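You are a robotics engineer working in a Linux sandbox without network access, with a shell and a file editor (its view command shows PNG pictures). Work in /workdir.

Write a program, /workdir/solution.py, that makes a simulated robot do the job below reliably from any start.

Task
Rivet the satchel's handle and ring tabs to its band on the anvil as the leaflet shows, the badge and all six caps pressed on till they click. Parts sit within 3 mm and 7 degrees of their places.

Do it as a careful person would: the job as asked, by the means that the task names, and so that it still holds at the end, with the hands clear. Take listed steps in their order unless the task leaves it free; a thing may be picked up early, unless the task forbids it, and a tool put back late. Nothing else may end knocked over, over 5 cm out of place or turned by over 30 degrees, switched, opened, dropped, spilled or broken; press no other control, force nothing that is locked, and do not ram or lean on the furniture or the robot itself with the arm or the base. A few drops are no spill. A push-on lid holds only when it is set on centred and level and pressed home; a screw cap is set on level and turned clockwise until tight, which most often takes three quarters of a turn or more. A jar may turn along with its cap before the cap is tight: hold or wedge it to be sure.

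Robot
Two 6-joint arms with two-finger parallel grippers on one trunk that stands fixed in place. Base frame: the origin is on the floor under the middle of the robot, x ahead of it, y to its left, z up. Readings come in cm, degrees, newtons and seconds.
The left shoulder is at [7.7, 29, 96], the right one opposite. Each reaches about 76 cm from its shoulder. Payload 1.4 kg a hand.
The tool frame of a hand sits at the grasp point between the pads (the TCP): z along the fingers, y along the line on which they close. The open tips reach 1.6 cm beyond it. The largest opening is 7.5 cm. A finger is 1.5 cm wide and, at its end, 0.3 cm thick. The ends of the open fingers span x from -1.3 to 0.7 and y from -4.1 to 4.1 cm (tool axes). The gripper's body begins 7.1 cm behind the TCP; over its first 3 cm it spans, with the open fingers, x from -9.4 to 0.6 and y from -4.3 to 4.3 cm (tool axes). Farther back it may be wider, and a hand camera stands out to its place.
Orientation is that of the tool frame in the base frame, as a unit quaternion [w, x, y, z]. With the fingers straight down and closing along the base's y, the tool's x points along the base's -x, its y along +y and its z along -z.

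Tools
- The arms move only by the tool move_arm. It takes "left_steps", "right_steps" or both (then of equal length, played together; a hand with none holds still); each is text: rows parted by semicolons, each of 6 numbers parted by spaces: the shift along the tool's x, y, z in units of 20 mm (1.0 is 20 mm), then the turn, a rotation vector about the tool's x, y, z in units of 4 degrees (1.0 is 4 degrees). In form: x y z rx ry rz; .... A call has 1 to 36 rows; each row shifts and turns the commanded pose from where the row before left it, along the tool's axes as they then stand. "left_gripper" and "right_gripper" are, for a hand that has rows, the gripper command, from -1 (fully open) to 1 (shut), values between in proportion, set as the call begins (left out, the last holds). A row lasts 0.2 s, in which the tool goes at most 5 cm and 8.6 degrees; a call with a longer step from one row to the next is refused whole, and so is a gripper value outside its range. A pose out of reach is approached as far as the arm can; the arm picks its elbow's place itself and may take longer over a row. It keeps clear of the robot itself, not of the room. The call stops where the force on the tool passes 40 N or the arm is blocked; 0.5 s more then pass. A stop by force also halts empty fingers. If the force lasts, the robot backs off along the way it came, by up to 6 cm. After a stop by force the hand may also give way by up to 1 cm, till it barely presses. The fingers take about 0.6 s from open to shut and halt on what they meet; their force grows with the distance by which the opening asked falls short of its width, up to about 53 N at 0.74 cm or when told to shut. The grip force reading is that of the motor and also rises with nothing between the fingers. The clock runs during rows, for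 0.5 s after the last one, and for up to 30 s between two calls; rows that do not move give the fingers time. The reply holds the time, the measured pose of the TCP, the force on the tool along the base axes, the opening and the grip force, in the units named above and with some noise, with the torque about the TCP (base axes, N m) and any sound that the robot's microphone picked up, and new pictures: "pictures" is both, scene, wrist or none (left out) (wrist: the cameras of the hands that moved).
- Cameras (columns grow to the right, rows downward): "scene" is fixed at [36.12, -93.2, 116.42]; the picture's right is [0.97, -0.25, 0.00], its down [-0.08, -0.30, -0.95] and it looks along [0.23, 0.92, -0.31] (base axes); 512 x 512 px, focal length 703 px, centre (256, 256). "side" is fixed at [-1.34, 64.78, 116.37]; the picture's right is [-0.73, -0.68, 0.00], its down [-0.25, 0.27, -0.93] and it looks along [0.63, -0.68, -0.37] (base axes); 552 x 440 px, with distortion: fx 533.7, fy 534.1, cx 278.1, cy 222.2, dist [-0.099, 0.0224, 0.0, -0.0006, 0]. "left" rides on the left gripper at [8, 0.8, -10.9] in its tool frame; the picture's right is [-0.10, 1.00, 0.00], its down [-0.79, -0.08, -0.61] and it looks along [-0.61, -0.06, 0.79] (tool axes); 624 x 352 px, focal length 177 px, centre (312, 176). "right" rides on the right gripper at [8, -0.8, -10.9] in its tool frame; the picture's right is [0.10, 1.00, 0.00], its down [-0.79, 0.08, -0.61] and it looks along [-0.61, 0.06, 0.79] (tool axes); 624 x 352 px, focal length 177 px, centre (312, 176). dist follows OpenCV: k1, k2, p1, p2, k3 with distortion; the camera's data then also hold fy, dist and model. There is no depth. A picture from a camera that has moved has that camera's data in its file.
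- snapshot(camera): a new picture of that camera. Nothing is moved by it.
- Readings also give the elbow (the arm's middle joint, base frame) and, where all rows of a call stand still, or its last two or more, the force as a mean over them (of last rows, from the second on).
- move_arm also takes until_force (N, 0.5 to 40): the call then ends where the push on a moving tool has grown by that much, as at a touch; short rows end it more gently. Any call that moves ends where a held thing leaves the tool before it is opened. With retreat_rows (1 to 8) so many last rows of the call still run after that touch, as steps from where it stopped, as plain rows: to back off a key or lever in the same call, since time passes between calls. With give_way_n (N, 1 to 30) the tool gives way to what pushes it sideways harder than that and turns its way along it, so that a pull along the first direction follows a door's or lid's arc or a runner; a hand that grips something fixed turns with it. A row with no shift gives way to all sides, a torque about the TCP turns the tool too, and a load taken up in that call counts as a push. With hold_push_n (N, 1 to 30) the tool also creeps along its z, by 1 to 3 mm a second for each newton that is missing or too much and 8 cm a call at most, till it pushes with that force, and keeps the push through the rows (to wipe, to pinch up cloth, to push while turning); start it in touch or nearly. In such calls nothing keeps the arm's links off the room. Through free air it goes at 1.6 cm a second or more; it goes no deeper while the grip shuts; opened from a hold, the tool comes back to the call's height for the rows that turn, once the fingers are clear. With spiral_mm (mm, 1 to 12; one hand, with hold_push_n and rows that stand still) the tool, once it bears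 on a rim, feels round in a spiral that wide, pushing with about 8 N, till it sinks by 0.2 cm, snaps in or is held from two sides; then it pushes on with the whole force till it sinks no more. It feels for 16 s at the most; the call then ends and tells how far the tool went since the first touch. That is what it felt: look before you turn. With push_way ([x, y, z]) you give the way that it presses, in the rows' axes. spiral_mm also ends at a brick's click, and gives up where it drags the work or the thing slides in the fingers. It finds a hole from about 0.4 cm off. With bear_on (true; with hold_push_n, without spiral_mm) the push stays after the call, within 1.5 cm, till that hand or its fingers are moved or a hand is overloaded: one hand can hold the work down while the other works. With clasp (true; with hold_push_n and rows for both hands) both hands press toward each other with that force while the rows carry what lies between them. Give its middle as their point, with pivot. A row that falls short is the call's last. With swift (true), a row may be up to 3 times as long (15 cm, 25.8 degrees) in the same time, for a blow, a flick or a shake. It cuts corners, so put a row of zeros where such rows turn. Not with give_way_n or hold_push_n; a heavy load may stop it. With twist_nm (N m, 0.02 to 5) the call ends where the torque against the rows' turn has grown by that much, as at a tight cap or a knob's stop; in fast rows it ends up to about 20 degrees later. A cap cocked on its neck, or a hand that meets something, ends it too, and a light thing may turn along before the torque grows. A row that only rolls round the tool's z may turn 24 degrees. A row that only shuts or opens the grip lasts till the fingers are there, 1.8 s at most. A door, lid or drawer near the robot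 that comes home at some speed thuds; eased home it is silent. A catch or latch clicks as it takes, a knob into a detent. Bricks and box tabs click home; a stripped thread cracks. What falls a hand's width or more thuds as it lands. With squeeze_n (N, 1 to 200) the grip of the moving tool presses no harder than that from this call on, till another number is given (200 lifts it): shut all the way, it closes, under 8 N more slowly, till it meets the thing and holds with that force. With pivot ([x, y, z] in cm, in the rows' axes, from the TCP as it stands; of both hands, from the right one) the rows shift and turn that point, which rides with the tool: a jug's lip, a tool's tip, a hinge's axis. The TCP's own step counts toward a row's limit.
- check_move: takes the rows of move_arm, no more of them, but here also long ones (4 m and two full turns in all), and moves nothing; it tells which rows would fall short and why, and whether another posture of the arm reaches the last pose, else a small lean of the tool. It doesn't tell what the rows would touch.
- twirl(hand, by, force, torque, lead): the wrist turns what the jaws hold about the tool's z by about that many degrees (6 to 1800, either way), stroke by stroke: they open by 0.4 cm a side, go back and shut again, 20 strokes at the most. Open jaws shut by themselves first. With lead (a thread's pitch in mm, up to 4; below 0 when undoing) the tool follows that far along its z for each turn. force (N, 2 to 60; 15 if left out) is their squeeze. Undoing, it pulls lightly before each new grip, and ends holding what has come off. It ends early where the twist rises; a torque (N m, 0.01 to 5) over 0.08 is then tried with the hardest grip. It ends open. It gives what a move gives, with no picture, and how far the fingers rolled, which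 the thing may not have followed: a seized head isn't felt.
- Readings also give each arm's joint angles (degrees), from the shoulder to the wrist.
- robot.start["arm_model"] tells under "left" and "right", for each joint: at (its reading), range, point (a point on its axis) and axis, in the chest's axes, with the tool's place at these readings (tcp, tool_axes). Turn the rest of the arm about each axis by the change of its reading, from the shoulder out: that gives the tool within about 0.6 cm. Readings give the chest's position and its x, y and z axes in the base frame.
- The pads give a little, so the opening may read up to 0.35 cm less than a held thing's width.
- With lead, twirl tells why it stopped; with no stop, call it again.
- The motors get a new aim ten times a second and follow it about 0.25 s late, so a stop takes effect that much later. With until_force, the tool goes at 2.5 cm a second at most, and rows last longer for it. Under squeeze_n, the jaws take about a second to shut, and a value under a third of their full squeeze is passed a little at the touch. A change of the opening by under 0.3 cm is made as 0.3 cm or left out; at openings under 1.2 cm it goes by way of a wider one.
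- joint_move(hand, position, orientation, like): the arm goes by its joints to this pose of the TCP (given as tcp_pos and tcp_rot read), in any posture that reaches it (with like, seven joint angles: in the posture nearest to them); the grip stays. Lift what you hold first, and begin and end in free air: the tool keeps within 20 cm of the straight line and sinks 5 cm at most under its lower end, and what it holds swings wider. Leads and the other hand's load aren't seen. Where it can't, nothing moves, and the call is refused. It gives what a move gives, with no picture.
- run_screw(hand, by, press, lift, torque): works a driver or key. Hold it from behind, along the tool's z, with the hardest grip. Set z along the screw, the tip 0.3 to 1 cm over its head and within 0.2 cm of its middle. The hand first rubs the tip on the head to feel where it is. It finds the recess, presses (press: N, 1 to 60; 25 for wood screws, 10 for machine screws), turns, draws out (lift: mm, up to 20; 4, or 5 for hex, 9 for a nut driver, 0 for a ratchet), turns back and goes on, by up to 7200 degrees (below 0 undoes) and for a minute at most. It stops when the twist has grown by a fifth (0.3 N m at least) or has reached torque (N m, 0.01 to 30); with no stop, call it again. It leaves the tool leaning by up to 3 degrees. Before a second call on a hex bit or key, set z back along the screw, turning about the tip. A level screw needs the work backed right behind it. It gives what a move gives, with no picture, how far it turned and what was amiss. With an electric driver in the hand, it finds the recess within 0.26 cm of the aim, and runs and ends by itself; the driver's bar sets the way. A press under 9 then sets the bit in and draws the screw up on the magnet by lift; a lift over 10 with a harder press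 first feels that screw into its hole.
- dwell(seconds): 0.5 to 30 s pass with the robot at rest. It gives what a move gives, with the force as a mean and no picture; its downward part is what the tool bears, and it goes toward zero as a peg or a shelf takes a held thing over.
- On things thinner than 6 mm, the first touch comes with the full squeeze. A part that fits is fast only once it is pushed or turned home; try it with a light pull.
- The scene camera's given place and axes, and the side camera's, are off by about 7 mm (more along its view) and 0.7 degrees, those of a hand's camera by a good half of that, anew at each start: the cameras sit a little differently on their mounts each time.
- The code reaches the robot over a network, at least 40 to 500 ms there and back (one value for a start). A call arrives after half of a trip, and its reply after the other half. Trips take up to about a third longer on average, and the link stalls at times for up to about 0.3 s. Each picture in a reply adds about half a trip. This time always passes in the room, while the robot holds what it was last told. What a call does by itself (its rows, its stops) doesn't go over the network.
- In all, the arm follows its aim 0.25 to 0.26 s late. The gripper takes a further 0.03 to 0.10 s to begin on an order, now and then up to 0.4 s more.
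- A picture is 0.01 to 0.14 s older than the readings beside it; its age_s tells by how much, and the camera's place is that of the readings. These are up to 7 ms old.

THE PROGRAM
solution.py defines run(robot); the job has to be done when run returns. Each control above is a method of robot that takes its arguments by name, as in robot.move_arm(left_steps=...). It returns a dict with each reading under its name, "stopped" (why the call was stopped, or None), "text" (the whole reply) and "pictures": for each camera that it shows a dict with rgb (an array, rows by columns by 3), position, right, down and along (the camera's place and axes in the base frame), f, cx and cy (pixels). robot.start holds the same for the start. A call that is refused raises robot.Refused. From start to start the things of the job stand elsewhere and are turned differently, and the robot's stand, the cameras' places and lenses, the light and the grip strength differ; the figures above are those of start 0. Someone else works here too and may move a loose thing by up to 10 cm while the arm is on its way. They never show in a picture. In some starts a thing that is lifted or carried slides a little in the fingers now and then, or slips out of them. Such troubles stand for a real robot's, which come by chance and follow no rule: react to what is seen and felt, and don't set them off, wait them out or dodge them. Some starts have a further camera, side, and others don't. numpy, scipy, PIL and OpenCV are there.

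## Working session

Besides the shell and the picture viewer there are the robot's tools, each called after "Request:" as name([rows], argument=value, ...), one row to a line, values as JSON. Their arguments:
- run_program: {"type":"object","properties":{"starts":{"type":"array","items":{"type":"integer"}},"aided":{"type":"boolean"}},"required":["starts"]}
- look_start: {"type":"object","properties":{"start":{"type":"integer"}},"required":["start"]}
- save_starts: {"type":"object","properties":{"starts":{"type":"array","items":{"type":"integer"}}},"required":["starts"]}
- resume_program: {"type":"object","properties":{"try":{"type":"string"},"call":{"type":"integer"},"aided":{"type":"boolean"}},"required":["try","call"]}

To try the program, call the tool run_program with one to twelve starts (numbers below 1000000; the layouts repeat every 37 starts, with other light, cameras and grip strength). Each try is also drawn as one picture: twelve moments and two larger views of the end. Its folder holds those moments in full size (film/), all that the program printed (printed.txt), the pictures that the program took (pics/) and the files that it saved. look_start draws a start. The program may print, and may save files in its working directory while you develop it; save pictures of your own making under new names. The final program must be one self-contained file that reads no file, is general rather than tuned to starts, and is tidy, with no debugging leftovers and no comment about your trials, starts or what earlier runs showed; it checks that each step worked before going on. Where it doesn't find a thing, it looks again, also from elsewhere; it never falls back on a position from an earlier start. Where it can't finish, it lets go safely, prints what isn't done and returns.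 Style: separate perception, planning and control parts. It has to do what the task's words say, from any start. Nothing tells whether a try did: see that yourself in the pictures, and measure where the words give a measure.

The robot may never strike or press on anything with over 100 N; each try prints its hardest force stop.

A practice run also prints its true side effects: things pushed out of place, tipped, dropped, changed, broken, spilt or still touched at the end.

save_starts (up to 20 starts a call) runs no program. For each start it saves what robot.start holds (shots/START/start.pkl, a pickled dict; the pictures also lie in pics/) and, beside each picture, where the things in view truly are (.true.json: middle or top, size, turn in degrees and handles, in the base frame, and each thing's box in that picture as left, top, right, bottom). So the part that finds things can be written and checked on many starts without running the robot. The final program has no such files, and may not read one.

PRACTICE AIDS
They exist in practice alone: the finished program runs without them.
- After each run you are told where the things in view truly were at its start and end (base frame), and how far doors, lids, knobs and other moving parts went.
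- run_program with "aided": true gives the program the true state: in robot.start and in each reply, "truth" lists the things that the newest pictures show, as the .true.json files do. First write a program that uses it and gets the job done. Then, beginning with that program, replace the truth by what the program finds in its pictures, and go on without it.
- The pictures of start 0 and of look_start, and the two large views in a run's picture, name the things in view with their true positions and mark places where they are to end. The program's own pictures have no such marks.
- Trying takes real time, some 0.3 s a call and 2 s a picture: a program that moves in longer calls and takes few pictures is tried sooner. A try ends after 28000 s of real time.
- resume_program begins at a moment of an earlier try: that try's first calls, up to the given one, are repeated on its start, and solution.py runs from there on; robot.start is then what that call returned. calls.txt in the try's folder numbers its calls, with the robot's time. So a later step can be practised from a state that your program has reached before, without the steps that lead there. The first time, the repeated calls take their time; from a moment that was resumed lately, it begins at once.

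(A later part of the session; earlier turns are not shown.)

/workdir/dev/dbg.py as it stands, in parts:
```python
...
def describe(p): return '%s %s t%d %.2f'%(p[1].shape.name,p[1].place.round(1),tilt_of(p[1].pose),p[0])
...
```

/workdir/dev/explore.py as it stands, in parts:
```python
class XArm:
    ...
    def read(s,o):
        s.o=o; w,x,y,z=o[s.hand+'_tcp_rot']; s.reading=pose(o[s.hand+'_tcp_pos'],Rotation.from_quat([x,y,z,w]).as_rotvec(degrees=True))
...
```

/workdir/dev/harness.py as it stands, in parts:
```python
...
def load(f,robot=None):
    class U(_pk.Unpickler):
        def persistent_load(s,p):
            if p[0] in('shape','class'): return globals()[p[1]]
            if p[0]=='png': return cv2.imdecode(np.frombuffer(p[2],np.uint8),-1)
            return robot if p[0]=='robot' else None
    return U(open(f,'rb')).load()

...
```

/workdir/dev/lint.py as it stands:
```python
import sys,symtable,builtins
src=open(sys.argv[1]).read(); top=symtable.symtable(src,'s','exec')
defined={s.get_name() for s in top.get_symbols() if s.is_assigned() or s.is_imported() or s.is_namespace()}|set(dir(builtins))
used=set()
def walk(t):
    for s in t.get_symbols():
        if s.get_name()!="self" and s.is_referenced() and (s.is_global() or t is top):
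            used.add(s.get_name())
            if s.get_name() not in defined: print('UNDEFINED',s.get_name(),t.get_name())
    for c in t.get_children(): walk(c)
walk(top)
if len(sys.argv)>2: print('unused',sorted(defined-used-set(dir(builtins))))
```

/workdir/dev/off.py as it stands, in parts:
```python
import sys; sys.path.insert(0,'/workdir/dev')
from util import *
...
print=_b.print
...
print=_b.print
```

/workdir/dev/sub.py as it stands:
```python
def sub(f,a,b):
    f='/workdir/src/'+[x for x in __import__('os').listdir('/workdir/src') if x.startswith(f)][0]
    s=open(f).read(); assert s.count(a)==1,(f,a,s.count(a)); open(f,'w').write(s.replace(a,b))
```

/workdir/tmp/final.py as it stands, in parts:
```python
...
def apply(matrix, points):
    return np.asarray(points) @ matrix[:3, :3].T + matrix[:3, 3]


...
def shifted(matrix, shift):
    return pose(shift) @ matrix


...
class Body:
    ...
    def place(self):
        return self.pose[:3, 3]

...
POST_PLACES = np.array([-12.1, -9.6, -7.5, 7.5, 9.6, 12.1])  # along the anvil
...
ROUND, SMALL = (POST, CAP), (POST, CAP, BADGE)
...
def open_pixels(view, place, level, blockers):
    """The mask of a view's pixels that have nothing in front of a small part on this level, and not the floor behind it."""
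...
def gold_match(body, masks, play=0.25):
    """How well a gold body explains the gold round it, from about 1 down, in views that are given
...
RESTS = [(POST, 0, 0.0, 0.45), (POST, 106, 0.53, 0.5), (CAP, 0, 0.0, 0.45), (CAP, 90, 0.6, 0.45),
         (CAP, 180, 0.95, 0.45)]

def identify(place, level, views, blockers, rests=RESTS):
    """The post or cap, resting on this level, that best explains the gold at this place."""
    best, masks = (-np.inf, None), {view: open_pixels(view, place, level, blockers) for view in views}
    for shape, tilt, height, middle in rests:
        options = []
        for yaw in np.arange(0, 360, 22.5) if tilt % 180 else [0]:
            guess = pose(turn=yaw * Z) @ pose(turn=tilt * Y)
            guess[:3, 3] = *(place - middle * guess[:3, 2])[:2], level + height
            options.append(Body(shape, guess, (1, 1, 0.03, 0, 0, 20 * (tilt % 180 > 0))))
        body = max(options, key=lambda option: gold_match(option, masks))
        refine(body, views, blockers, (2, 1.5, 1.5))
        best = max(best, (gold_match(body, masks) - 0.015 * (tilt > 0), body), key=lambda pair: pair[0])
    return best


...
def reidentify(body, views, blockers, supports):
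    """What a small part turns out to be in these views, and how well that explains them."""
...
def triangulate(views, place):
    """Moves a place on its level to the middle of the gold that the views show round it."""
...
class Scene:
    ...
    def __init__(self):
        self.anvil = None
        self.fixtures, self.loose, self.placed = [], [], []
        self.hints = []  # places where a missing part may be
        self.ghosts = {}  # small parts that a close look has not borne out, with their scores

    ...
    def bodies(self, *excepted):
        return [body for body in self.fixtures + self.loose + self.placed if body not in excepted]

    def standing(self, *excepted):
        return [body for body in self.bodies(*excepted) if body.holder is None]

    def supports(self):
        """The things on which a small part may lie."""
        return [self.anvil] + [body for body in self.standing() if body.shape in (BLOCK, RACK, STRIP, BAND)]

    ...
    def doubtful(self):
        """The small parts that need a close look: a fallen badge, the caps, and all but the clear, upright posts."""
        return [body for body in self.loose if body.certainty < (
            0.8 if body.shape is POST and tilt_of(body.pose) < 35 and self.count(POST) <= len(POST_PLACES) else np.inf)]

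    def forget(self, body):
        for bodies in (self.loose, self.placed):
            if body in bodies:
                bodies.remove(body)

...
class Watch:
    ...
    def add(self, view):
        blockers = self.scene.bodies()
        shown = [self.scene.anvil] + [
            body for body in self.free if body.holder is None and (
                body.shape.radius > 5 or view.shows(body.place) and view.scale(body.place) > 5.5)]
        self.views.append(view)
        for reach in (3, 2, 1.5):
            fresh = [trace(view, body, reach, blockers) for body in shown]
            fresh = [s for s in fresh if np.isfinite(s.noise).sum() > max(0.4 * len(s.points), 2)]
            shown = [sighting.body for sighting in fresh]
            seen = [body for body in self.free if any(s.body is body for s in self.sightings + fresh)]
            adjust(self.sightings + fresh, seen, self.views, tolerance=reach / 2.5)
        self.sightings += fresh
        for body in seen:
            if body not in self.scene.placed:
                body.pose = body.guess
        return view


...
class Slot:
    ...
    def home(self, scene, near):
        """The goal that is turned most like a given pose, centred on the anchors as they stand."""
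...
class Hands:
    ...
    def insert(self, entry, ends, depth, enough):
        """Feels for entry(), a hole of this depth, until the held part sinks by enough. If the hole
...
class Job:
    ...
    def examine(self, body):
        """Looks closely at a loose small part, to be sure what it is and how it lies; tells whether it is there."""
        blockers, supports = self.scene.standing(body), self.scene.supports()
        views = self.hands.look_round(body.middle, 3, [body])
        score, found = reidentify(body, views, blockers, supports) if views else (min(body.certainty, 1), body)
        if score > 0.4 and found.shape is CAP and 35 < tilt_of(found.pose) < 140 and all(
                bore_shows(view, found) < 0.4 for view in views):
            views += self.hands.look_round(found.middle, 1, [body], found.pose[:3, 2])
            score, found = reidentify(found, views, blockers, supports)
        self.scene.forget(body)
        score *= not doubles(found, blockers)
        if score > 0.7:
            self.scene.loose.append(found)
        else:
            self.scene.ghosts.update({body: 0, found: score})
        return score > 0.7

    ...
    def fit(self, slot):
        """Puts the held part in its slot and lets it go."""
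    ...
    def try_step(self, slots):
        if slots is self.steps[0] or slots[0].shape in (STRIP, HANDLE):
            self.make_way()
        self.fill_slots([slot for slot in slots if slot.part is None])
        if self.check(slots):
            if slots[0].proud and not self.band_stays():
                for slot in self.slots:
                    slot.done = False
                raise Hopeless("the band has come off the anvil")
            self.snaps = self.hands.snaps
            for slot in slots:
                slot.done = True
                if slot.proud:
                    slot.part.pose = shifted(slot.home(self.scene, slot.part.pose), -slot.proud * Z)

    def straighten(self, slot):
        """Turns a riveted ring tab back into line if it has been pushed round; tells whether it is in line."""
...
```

```bash
cd /workdir; cp -r src tmp/src_063; cat > tmp/e1.py <<'E'
import sys; sys.path.insert(0,'/workdir/dev')
from sub import sub
sub('23','''def identify(place, level, views, blockers, rests=RESTS):
    """The post or cap, resting on this level, that best explains the gold at this place."""
    best, masks = (-np.inf, None), {view: open_pixels(view, place, level, blockers) for view in views}
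    for shape, tilt, height, middle in rests:
''','''def identify(place, level, views, blockers):
    """The post or cap, resting on this level, that best explains the gold at this place; it is
    hardly of a kind of which all are among the blockers."""
    best, masks = (-np.inf, None), {view: open_pixels(view, place, level, blockers) for view in views}
    for shape, tilt, height, middle in RESTS:
        surplus = sum(other.shape is shape for other in blockers) >= len(POST_PLACES)
''')
sub('23','''(gold_match(body, masks) - 0.015 * (tilt > 0), body), key''','''(gold_match(body, masks) - 0.015 * (tilt > 0) - 0.12 * surplus, body), key''')
sub('25','''            if body not in self.scene.placed:
                body.pose = body.guess
''','''            if body not in self.scene.placed or body in self.scene.fast:
                body.pose = body.guess
''')
sub('25','''        self.hints = []  # places''','''        self.fast = []  # the placed parts that have snapped home
        self.hints = []  # places''')
sub('60','''                    slot.part.pose = shifted(slot.home(self.scene, slot.part.pose), -slot.proud * Z)
''','''                    slot.part.pose = shifted(slot.home(self.scene, slot.part.pose), -slot.proud * Z)
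                    self.scene.fast.append(slot.part)
''')
E
python3 tmp/e1.py; grep -n "identify(" src/*.py; grep -n "class Body" -A45 src/21_shapes.py
cat > tmp/b2.py <<'E'
exec(open('/workdir/dev/off.py').read())
R='/workdir/runs/063_start276'
S=[load(R+'/v/%04d.pkl'%n) for n in (670,672,674)]
V=[s['v'] for s in S]; sc=S[-1]['sc']
b=[b for b in sc.loose if b.place[0]>65][0]
print(describe((1,b)))
print(describe(reidentify(b,V,sc.standing(b),sc.supports())))
old=list(RESTS)
for r in old:
    RESTS[:]=[r]; print(describe(reidentify(b,V,sc.standing(b),sc.supports())))
E
python3 tmp/b2.py
```

```text
src/23_find.py:329:def identify(place, level, views, blockers):
src/23_find.py:382:def reidentify(body, views, blockers, supports):
src/23_find.py:388:    return identify(triangulate(views, np.r_[apply(body.pose, 0.45 * Z)[:2], level + 0.45]), level, views, blockers)
src/23_find.py:417:                    options.append(identify(place, level, seeing, blockers))
src/60_job.py:81:        score, found = reidentify(body, views, blockers, supports) if views else (min(body.certainty, 1), body)
src/60_job.py:85:            score, found = reidentify(found, views, blockers, supports)
cap [ 67.6 -19.1  74. ] t0 1.00
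cap [ 67.5 -19.1  74. ] t0 0.91
post [ 67.6 -19.1  74. ] t0 0.37
post [ 67.3 -19.2  74.5] t106 0.82
cap [ 67.5 -19.1  74. ] t0 0.91
cap [ 67.3 -18.7  74.5] t90 0.88
cap [ 67.4 -19.1  74.9] t179 0.80
```

```bash
cd /workdir; cat > tmp/e2.py <<'E'
import sys; sys.path.insert(0,'/workdir/dev')
from sub import sub
sub('23','''def identify(place, level, views, blockers):
    """The post or cap, resting on this level, that best explains the gold at this place; it is
    hardly of a kind of which all are among the blockers."""
    best, masks = (-np.inf, None), {view: open_pixels(view, place, level, blockers) for view in views}
    for shape, tilt, height, middle in RESTS:
        surplus = sum(other.shape is shape for other in blockers) >= len(POST_PLACES)
''','''def identify(place, level, views, blockers, unlikely=()):
    """The post or cap, resting on this level, that best explains the gold at this place, and how
    well it does. One of an unlikely shape has to be clearly the best."""
    fits, masks = [], {view: open_pixels(view, place, level, blockers) for view in views}
    for shape, tilt, height, middle in RESTS:
''')
sub('23','''        best = max(best, (gold_match(body, masks) - 0.015 * (tilt > 0) - 0.12 * surplus, body), key=lambda pair: pair[0])
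    return best
''','''        fits.append((gold_match(body, masks) - 0.015 * (tilt > 0), body))
    return max(fits, key=lambda fit: fit[0] - 0.15 * (fit[1].shape in unlikely))
''')
sub('23','''def reidentify(body, views, blockers, supports):''','''def reidentify(body, views, blockers, supports, unlikely):''')
sub('23','''    return identify(triangulate(views, np.r_[apply(body.pose, 0.45 * Z)[:2], level + 0.45]), level, views, blockers)''',
'''    place = triangulate(views, np.r_[apply(body.pose, 0.45 * Z)[:2], level + 0.45])
    return identify(place, level, views, blockers, unlikely)''')
sub('25','''    def forget(self, body):''','''    def accounted_for(self, body):
        """The shapes of which all the parts are known for sure, even without this one."""
        sure = self.bodies(body, *self.doubtful())
        return [shape for shape in ROUND if sum(other.shape is shape for other in sure) >= len(POST_PLACES)]

    def forget(self, body):''')
sub('60','''        blockers, supports = self.scene.standing(body), self.scene.supports()
''','''        blockers, supports, unlikely = self.scene.standing(body), self.scene.supports(), self.scene.accounted_for(body)
''')
sub('60','''reidentify(body, views, blockers, supports) if views''','''reidentify(body, views, blockers, supports, unlikely) if views''')
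sub('60','''reidentify(found, views, blockers, supports)''','''reidentify(found, views, blockers, supports, unlikely)''')
E
python3 tmp/e2.py; grep -n "certainty" src/*.py | cut -c1-170; grep -n "class Body" -A40 src/*.py | cut -c1-170
cat > tmp/b2.py <<'E'
exec(open('/workdir/dev/off.py').read())
R='/workdir/runs/063_start276'
S=[load(R+'/v/%04d.pkl'%n) for n in (670,672,674)]
V=[s['v'] for s in S]; sc=S[-1]['sc']
b=[b for b in sc.loose if b.place[0]>65][0]
print(describe((1,b)), [s.name for s in sc.accounted_for(b)])
print(describe(reidentify(b,V,sc.standing(b),sc.supports(),sc.accounted_for(b))))
E
python3 tmp/b2.py
```

```text
src/20_camera.py:206:        self.certainty = np.inf  # how well a small part matched, until it has been looked at closely
src/23_find.py:421:            body.certainty = score
src/23_find.py:423:    print('rivets', [describe((b.certainty, b)) for b in found])  #D
src/25_scene.py:46:        return [body for body in self.loose if body.certainty < (
src/26_survey.py:27:                merits[body], body.certainty = MERITS[BADGE] + score - 0.45, score
src/60_job.py:81:        score, found = reidentify(body, views, blockers, supports, unlikely) if views else (min(body.certainty, 1), body)
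src/60_job.py:86:        print('EXAMINED', describe((min(body.certainty, 9), body)), '->', describe((score, found)), len(views), TR(self.hands.arm, found), 'call', self.h
src/20_camera.py:197:class Body:
src/20_camera.py-198-    """A rigid thing: its shape, its pose, and how far that may be from a first guess."""
src/20_camera.py-199-
src/20_camera.py-200-    def __init__(self, shape, guess, spread=(0,) * 6):
src/20_camera.py-201-        self.shape = shape
src/20_camera.py-202-        self.pose = guess.copy()
src/20_camera.py-203-        self.holder = None  # the eye of the hand that holds it; the pose is then in the tool frame
src/20_camera.py-204-        self.berth = None  # where it last stood as a loose part
src/20_camera.py-205-        self.sunk = -np.inf  # the level in its own frame under which a recess hides it
src/20_camera.py-206-        self.certainty = np.inf  # how well a small part matched, until it has been looked at closely
src/20_camera.py-207-        self.expect(spread)
src/20_camera.py-208-
src/20_camera.py-209-    def expect(self, spread, about=None):
src/20_camera.py-210-        """Takes the pose as the guess; the spread is along and round the axes of this frame, if one is given."""
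src/20_camera.py-211-        about = pose(self.place) if about is None else about
src/20_camera.py-212-        lever = np.radians(np.cross(about[:3, 3] - self.place, np.eye(3)))
src/20_camera.py-213-        moves = np.kron(np.eye(2), about[:3, :3].T) @ np.block([[np.eye(3), lever], [np.zeros((3, 3)), np.eye(3)]])
src/20_camera.py-214-        self.guess, self.weights = self.pose.copy(), moves.T @ np.diag(np.maximum(spread, 1e-4) ** -2.0) @ moves
src/20_camera.py-215-
src/20_camera.py-216-    @property
src/20_camera.py-217-    def place(self):
src/20_camera.py-218-        return self.pose[:3, 3]
src/20_camera.py-219-
src/20_camera.py-220-    @property
src/20_camera.py-221-    def middle(self):
src/20_camera.py-222-        return apply(self.pose, self.shape.middle)
src/20_camera.py-223-
src/20_camera.py-224-    @property
src/20_camera.py-225-    def top(self):
src/20_camera.py-226-        return apply(self.pose, self.shape.outermost)[:, 2].max()
src/20_camera.py-227-
src/20_camera.py-228-
src/20_camera.py-229-class Sighting:
src/20_camera.py-230-    """Where points of a body were found in a view, each measured along one picture direction;
src/20_camera.py-231-    the noise of those that were not found is infinite."""
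src/20_camera.py-232-
src/20_camera.py-233-    def __init__(self, view, body, points, directions, pixels, noise):
src/20_camera.py-234-        self.view, self.body, self.points, self.directions = view, body, points, directions
src/20_camera.py-235-        self.offsets = np.sum(directions * pixels, 1)
src/20_camera.py-236-        self.noise = np.broadcast_to(noise, len(points))
src/20_camera.py-237-
cap [ 67.6 -19.1  74. ] t0 1.00 ['post']
cap [ 67.5 -19.1  74. ] t0 0.91
```

```bash
cd /workdir; cat final.sh; ./final.sh; wc -l solution.py; grep -n "#D\|print(" solution.py | head; sed -n 1,40p solution.py
```

```text
#!/bin/sh
cd /workdir; cat src/*.py | grep -v '#D$' > ${1:-solution.py}; python3 -m py_compile ${1:-solution.py}; python3 dev/lint.py ${1:-solution.py}
2878 solution.py
2874:        print("Stopped: %s." % trouble)
2878:            print("Not done: %s." % slot)
"""Rivets a satchel's handle and ring tabs to its band on the anvil.

The file has four parts: geometry, perception, planning and control; the job at the end ties
them together. Lengths are in cm, angles in degrees, and poses are 4 x 4 matrices.
"""
import collections
import contextlib
import functools
import heapq
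import itertools

import cv2
import numpy as np
from scipy.linalg import block_diag
from scipy.spatial import ConvexHull, KDTree
from scipy.spatial.transform import Rotation


class Trouble(Exception):
    """A step did not work, but may when it is tried again."""


# =============================================================================================
# Geometry
# =============================================================================================

X, Y, Z = np.eye(3)


def norm(v):
    return np.linalg.norm(v, axis=-1)


def dot(a, b):
    return np.sum(a * b, -1)


def unit(v):
    return v / np.maximum(norm(v), 1e-12)[..., None]
```

```bash
cd /workdir; cat dev/harness.py | head -120; grep -n '#D$' src/*.py | grep -v "print(" | cut -c1-200
```

```text
# ---- dev harness ----
import pickle as _pk, os as _os, time as _time, traceback as _tb, glob as _glob
np.set_printoptions(precision=2,suppress=True,linewidth=200)
LIMIT=1400
class Recorder:
    cut=0
    def __init__(s, robot, n0=0):
        s.r = robot; s.start = robot.start; s.Refused = robot.Refused; s.n=n0
    def __getattr__(s, name):
        if name.startswith('__'): raise AttributeError(name)
        f = getattr(s.r, name)
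        def call(**k):
            s.n+=1
            if not s.cut and (s.n==LIMIT or _time.time()-T0>5400): s.cut=1; raise RuntimeError('call limit')
            o = f(**k)
            with open('log.txt','a') as g: _b.print('##',s.n,name,{a:b for a,b in k.items() if 'steps' not in a},'\n'+o['text'],file=g)
            for l in o['text'].split('\n'):
                if l.startswith('heard'): print('    HEARD',l,'call',s.n)
            return o
        return call
def _shapes(): return {k:v for k,v in globals().items() if isinstance(v,Shape) and k.isupper()}
class _P(_pk.Pickler):
    def persistent_id(s,o):
        if isinstance(o,Shape):
            for k,v in _shapes().items():
                if v is o: return ('shape',k)
        if isinstance(o,type) and globals().get(o.__name__) is o and o.__module__==Eye.__module__: return ('class',o.__name__)
        if isinstance(o,Recorder): return ('robot',)
        if isinstance(o,np.ndarray) and o.shape[:2]==(352,624):
            if o.dtype!=np.uint8: return ('none',)
            return ('png',id(o),cv2.imencode('.png',o)[1].tobytes())
        if isinstance(o,np.ndarray) and o.size>300000: return ('none',)
def dump(obj,f): _P(open(f,'wb')).dump(obj)
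def load(f,robot=None):
    class U(_pk.Unpickler):
        def persistent_load(s,p):
            if p[0] in('shape','class'): return globals()[p[1]]
            if p[0]=='png': return cv2.imdecode(np.frombuffer(p[2],np.uint8),-1)
            return robot if p[0]=='robot' else None
    return U(open(f,'rb')).load()

def resume(robot,f):
    robot=Recorder(robot); S=load('/workdir/runs/'+f,robot); robot.n=S['n']; return robot,S
def reaching(arm,place,tilt,roll=0): return pointing(place,heading(np.asarray(place)-arm.kinematics.base),tilt)@pose(turn=roll*Z)
def tips(F,x=0.0,h=0.0): return F@pose((-x,0,-(FINGER_END-h)))
def said(a): return [l for l in a.reply['text'].split('\n') if not l.startswith(('left','right','chest','time','stops so')) or 'reach' in l]
import builtins as _b
def dprint(*a,**k):
    with open('dev.txt','a') as f: _b.print(*a,file=f,**k)

def keep(view,hands):
    VV[:]=[view]; _os.makedirs('v',exist_ok=True)
    dump(dict(v=view,sc=hands.scene,held=hands.held,truth=hands.arm.reply.get('truth')),'v/%04d.pkl'%hands.arm.robot.n)
cv2.setNumThreads(1)
src/23_find.py:182:    body.fits = [round(float(f[0]), 2) for f in fits]  #D
src/23_find.py:245:        body.fits = [round(float(match), 2), round(float(match_at(start)), 2)]  #D
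src/26_survey.py:120:    body.match = match  #D
src/26_survey.py:146:    body.match = match  #D
src/40_arm.py:207:        self.last_force = force  #D
src/50_hands.py:74:        keep(view, self)  #D
src/60_job.py:44:        dump(dict(sc=self.scene, V=views), 'survey.pkl'); stock(self)  #D
src/60_job.py:75:        stock(self)  #D
src/60_job.py:362:                DEV_TURN(self, slot)  #D
src/60_job.py:376:    robot = Recorder(robot)  #D
src/60_job.py:383:    dump(dict(job=job), 'end.pkl')  #D
```

```bash
cd /workdir; cat > tmp/e3.py <<'E'
import sys; sys.path.insert(0,'/workdir/dev')
from sub import sub
sub('60','''    except (Trouble, Hopeless) as trouble:
        print("Stopped: %s." % trouble)
    except Exception: print(_tb.format_exc())  #D
''','''    except Exception as trouble:  # whatever it is, the hands have to let go and get clear
        print("Stopped: %s." % trouble)
        print(_tb.format_exc())  #D
''')
E
python3 tmp/e3.py; ./final.sh; tail -15 solution.py; cp solution.py tmp/final_064.py
```

```text
                if self.hands.held:
                    self.put_away()
                return self.hands.park()


def run(robot):
    job = Job(robot)
    try:
        job.work()
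    except Exception as trouble:  # whatever it is, the hands have to let go and get clear
        print("Stopped: %s." % trouble)
    job.leave()
    for slot in job.slots:
        if not slot.done:
            print("Not done: %s." % slot)
```

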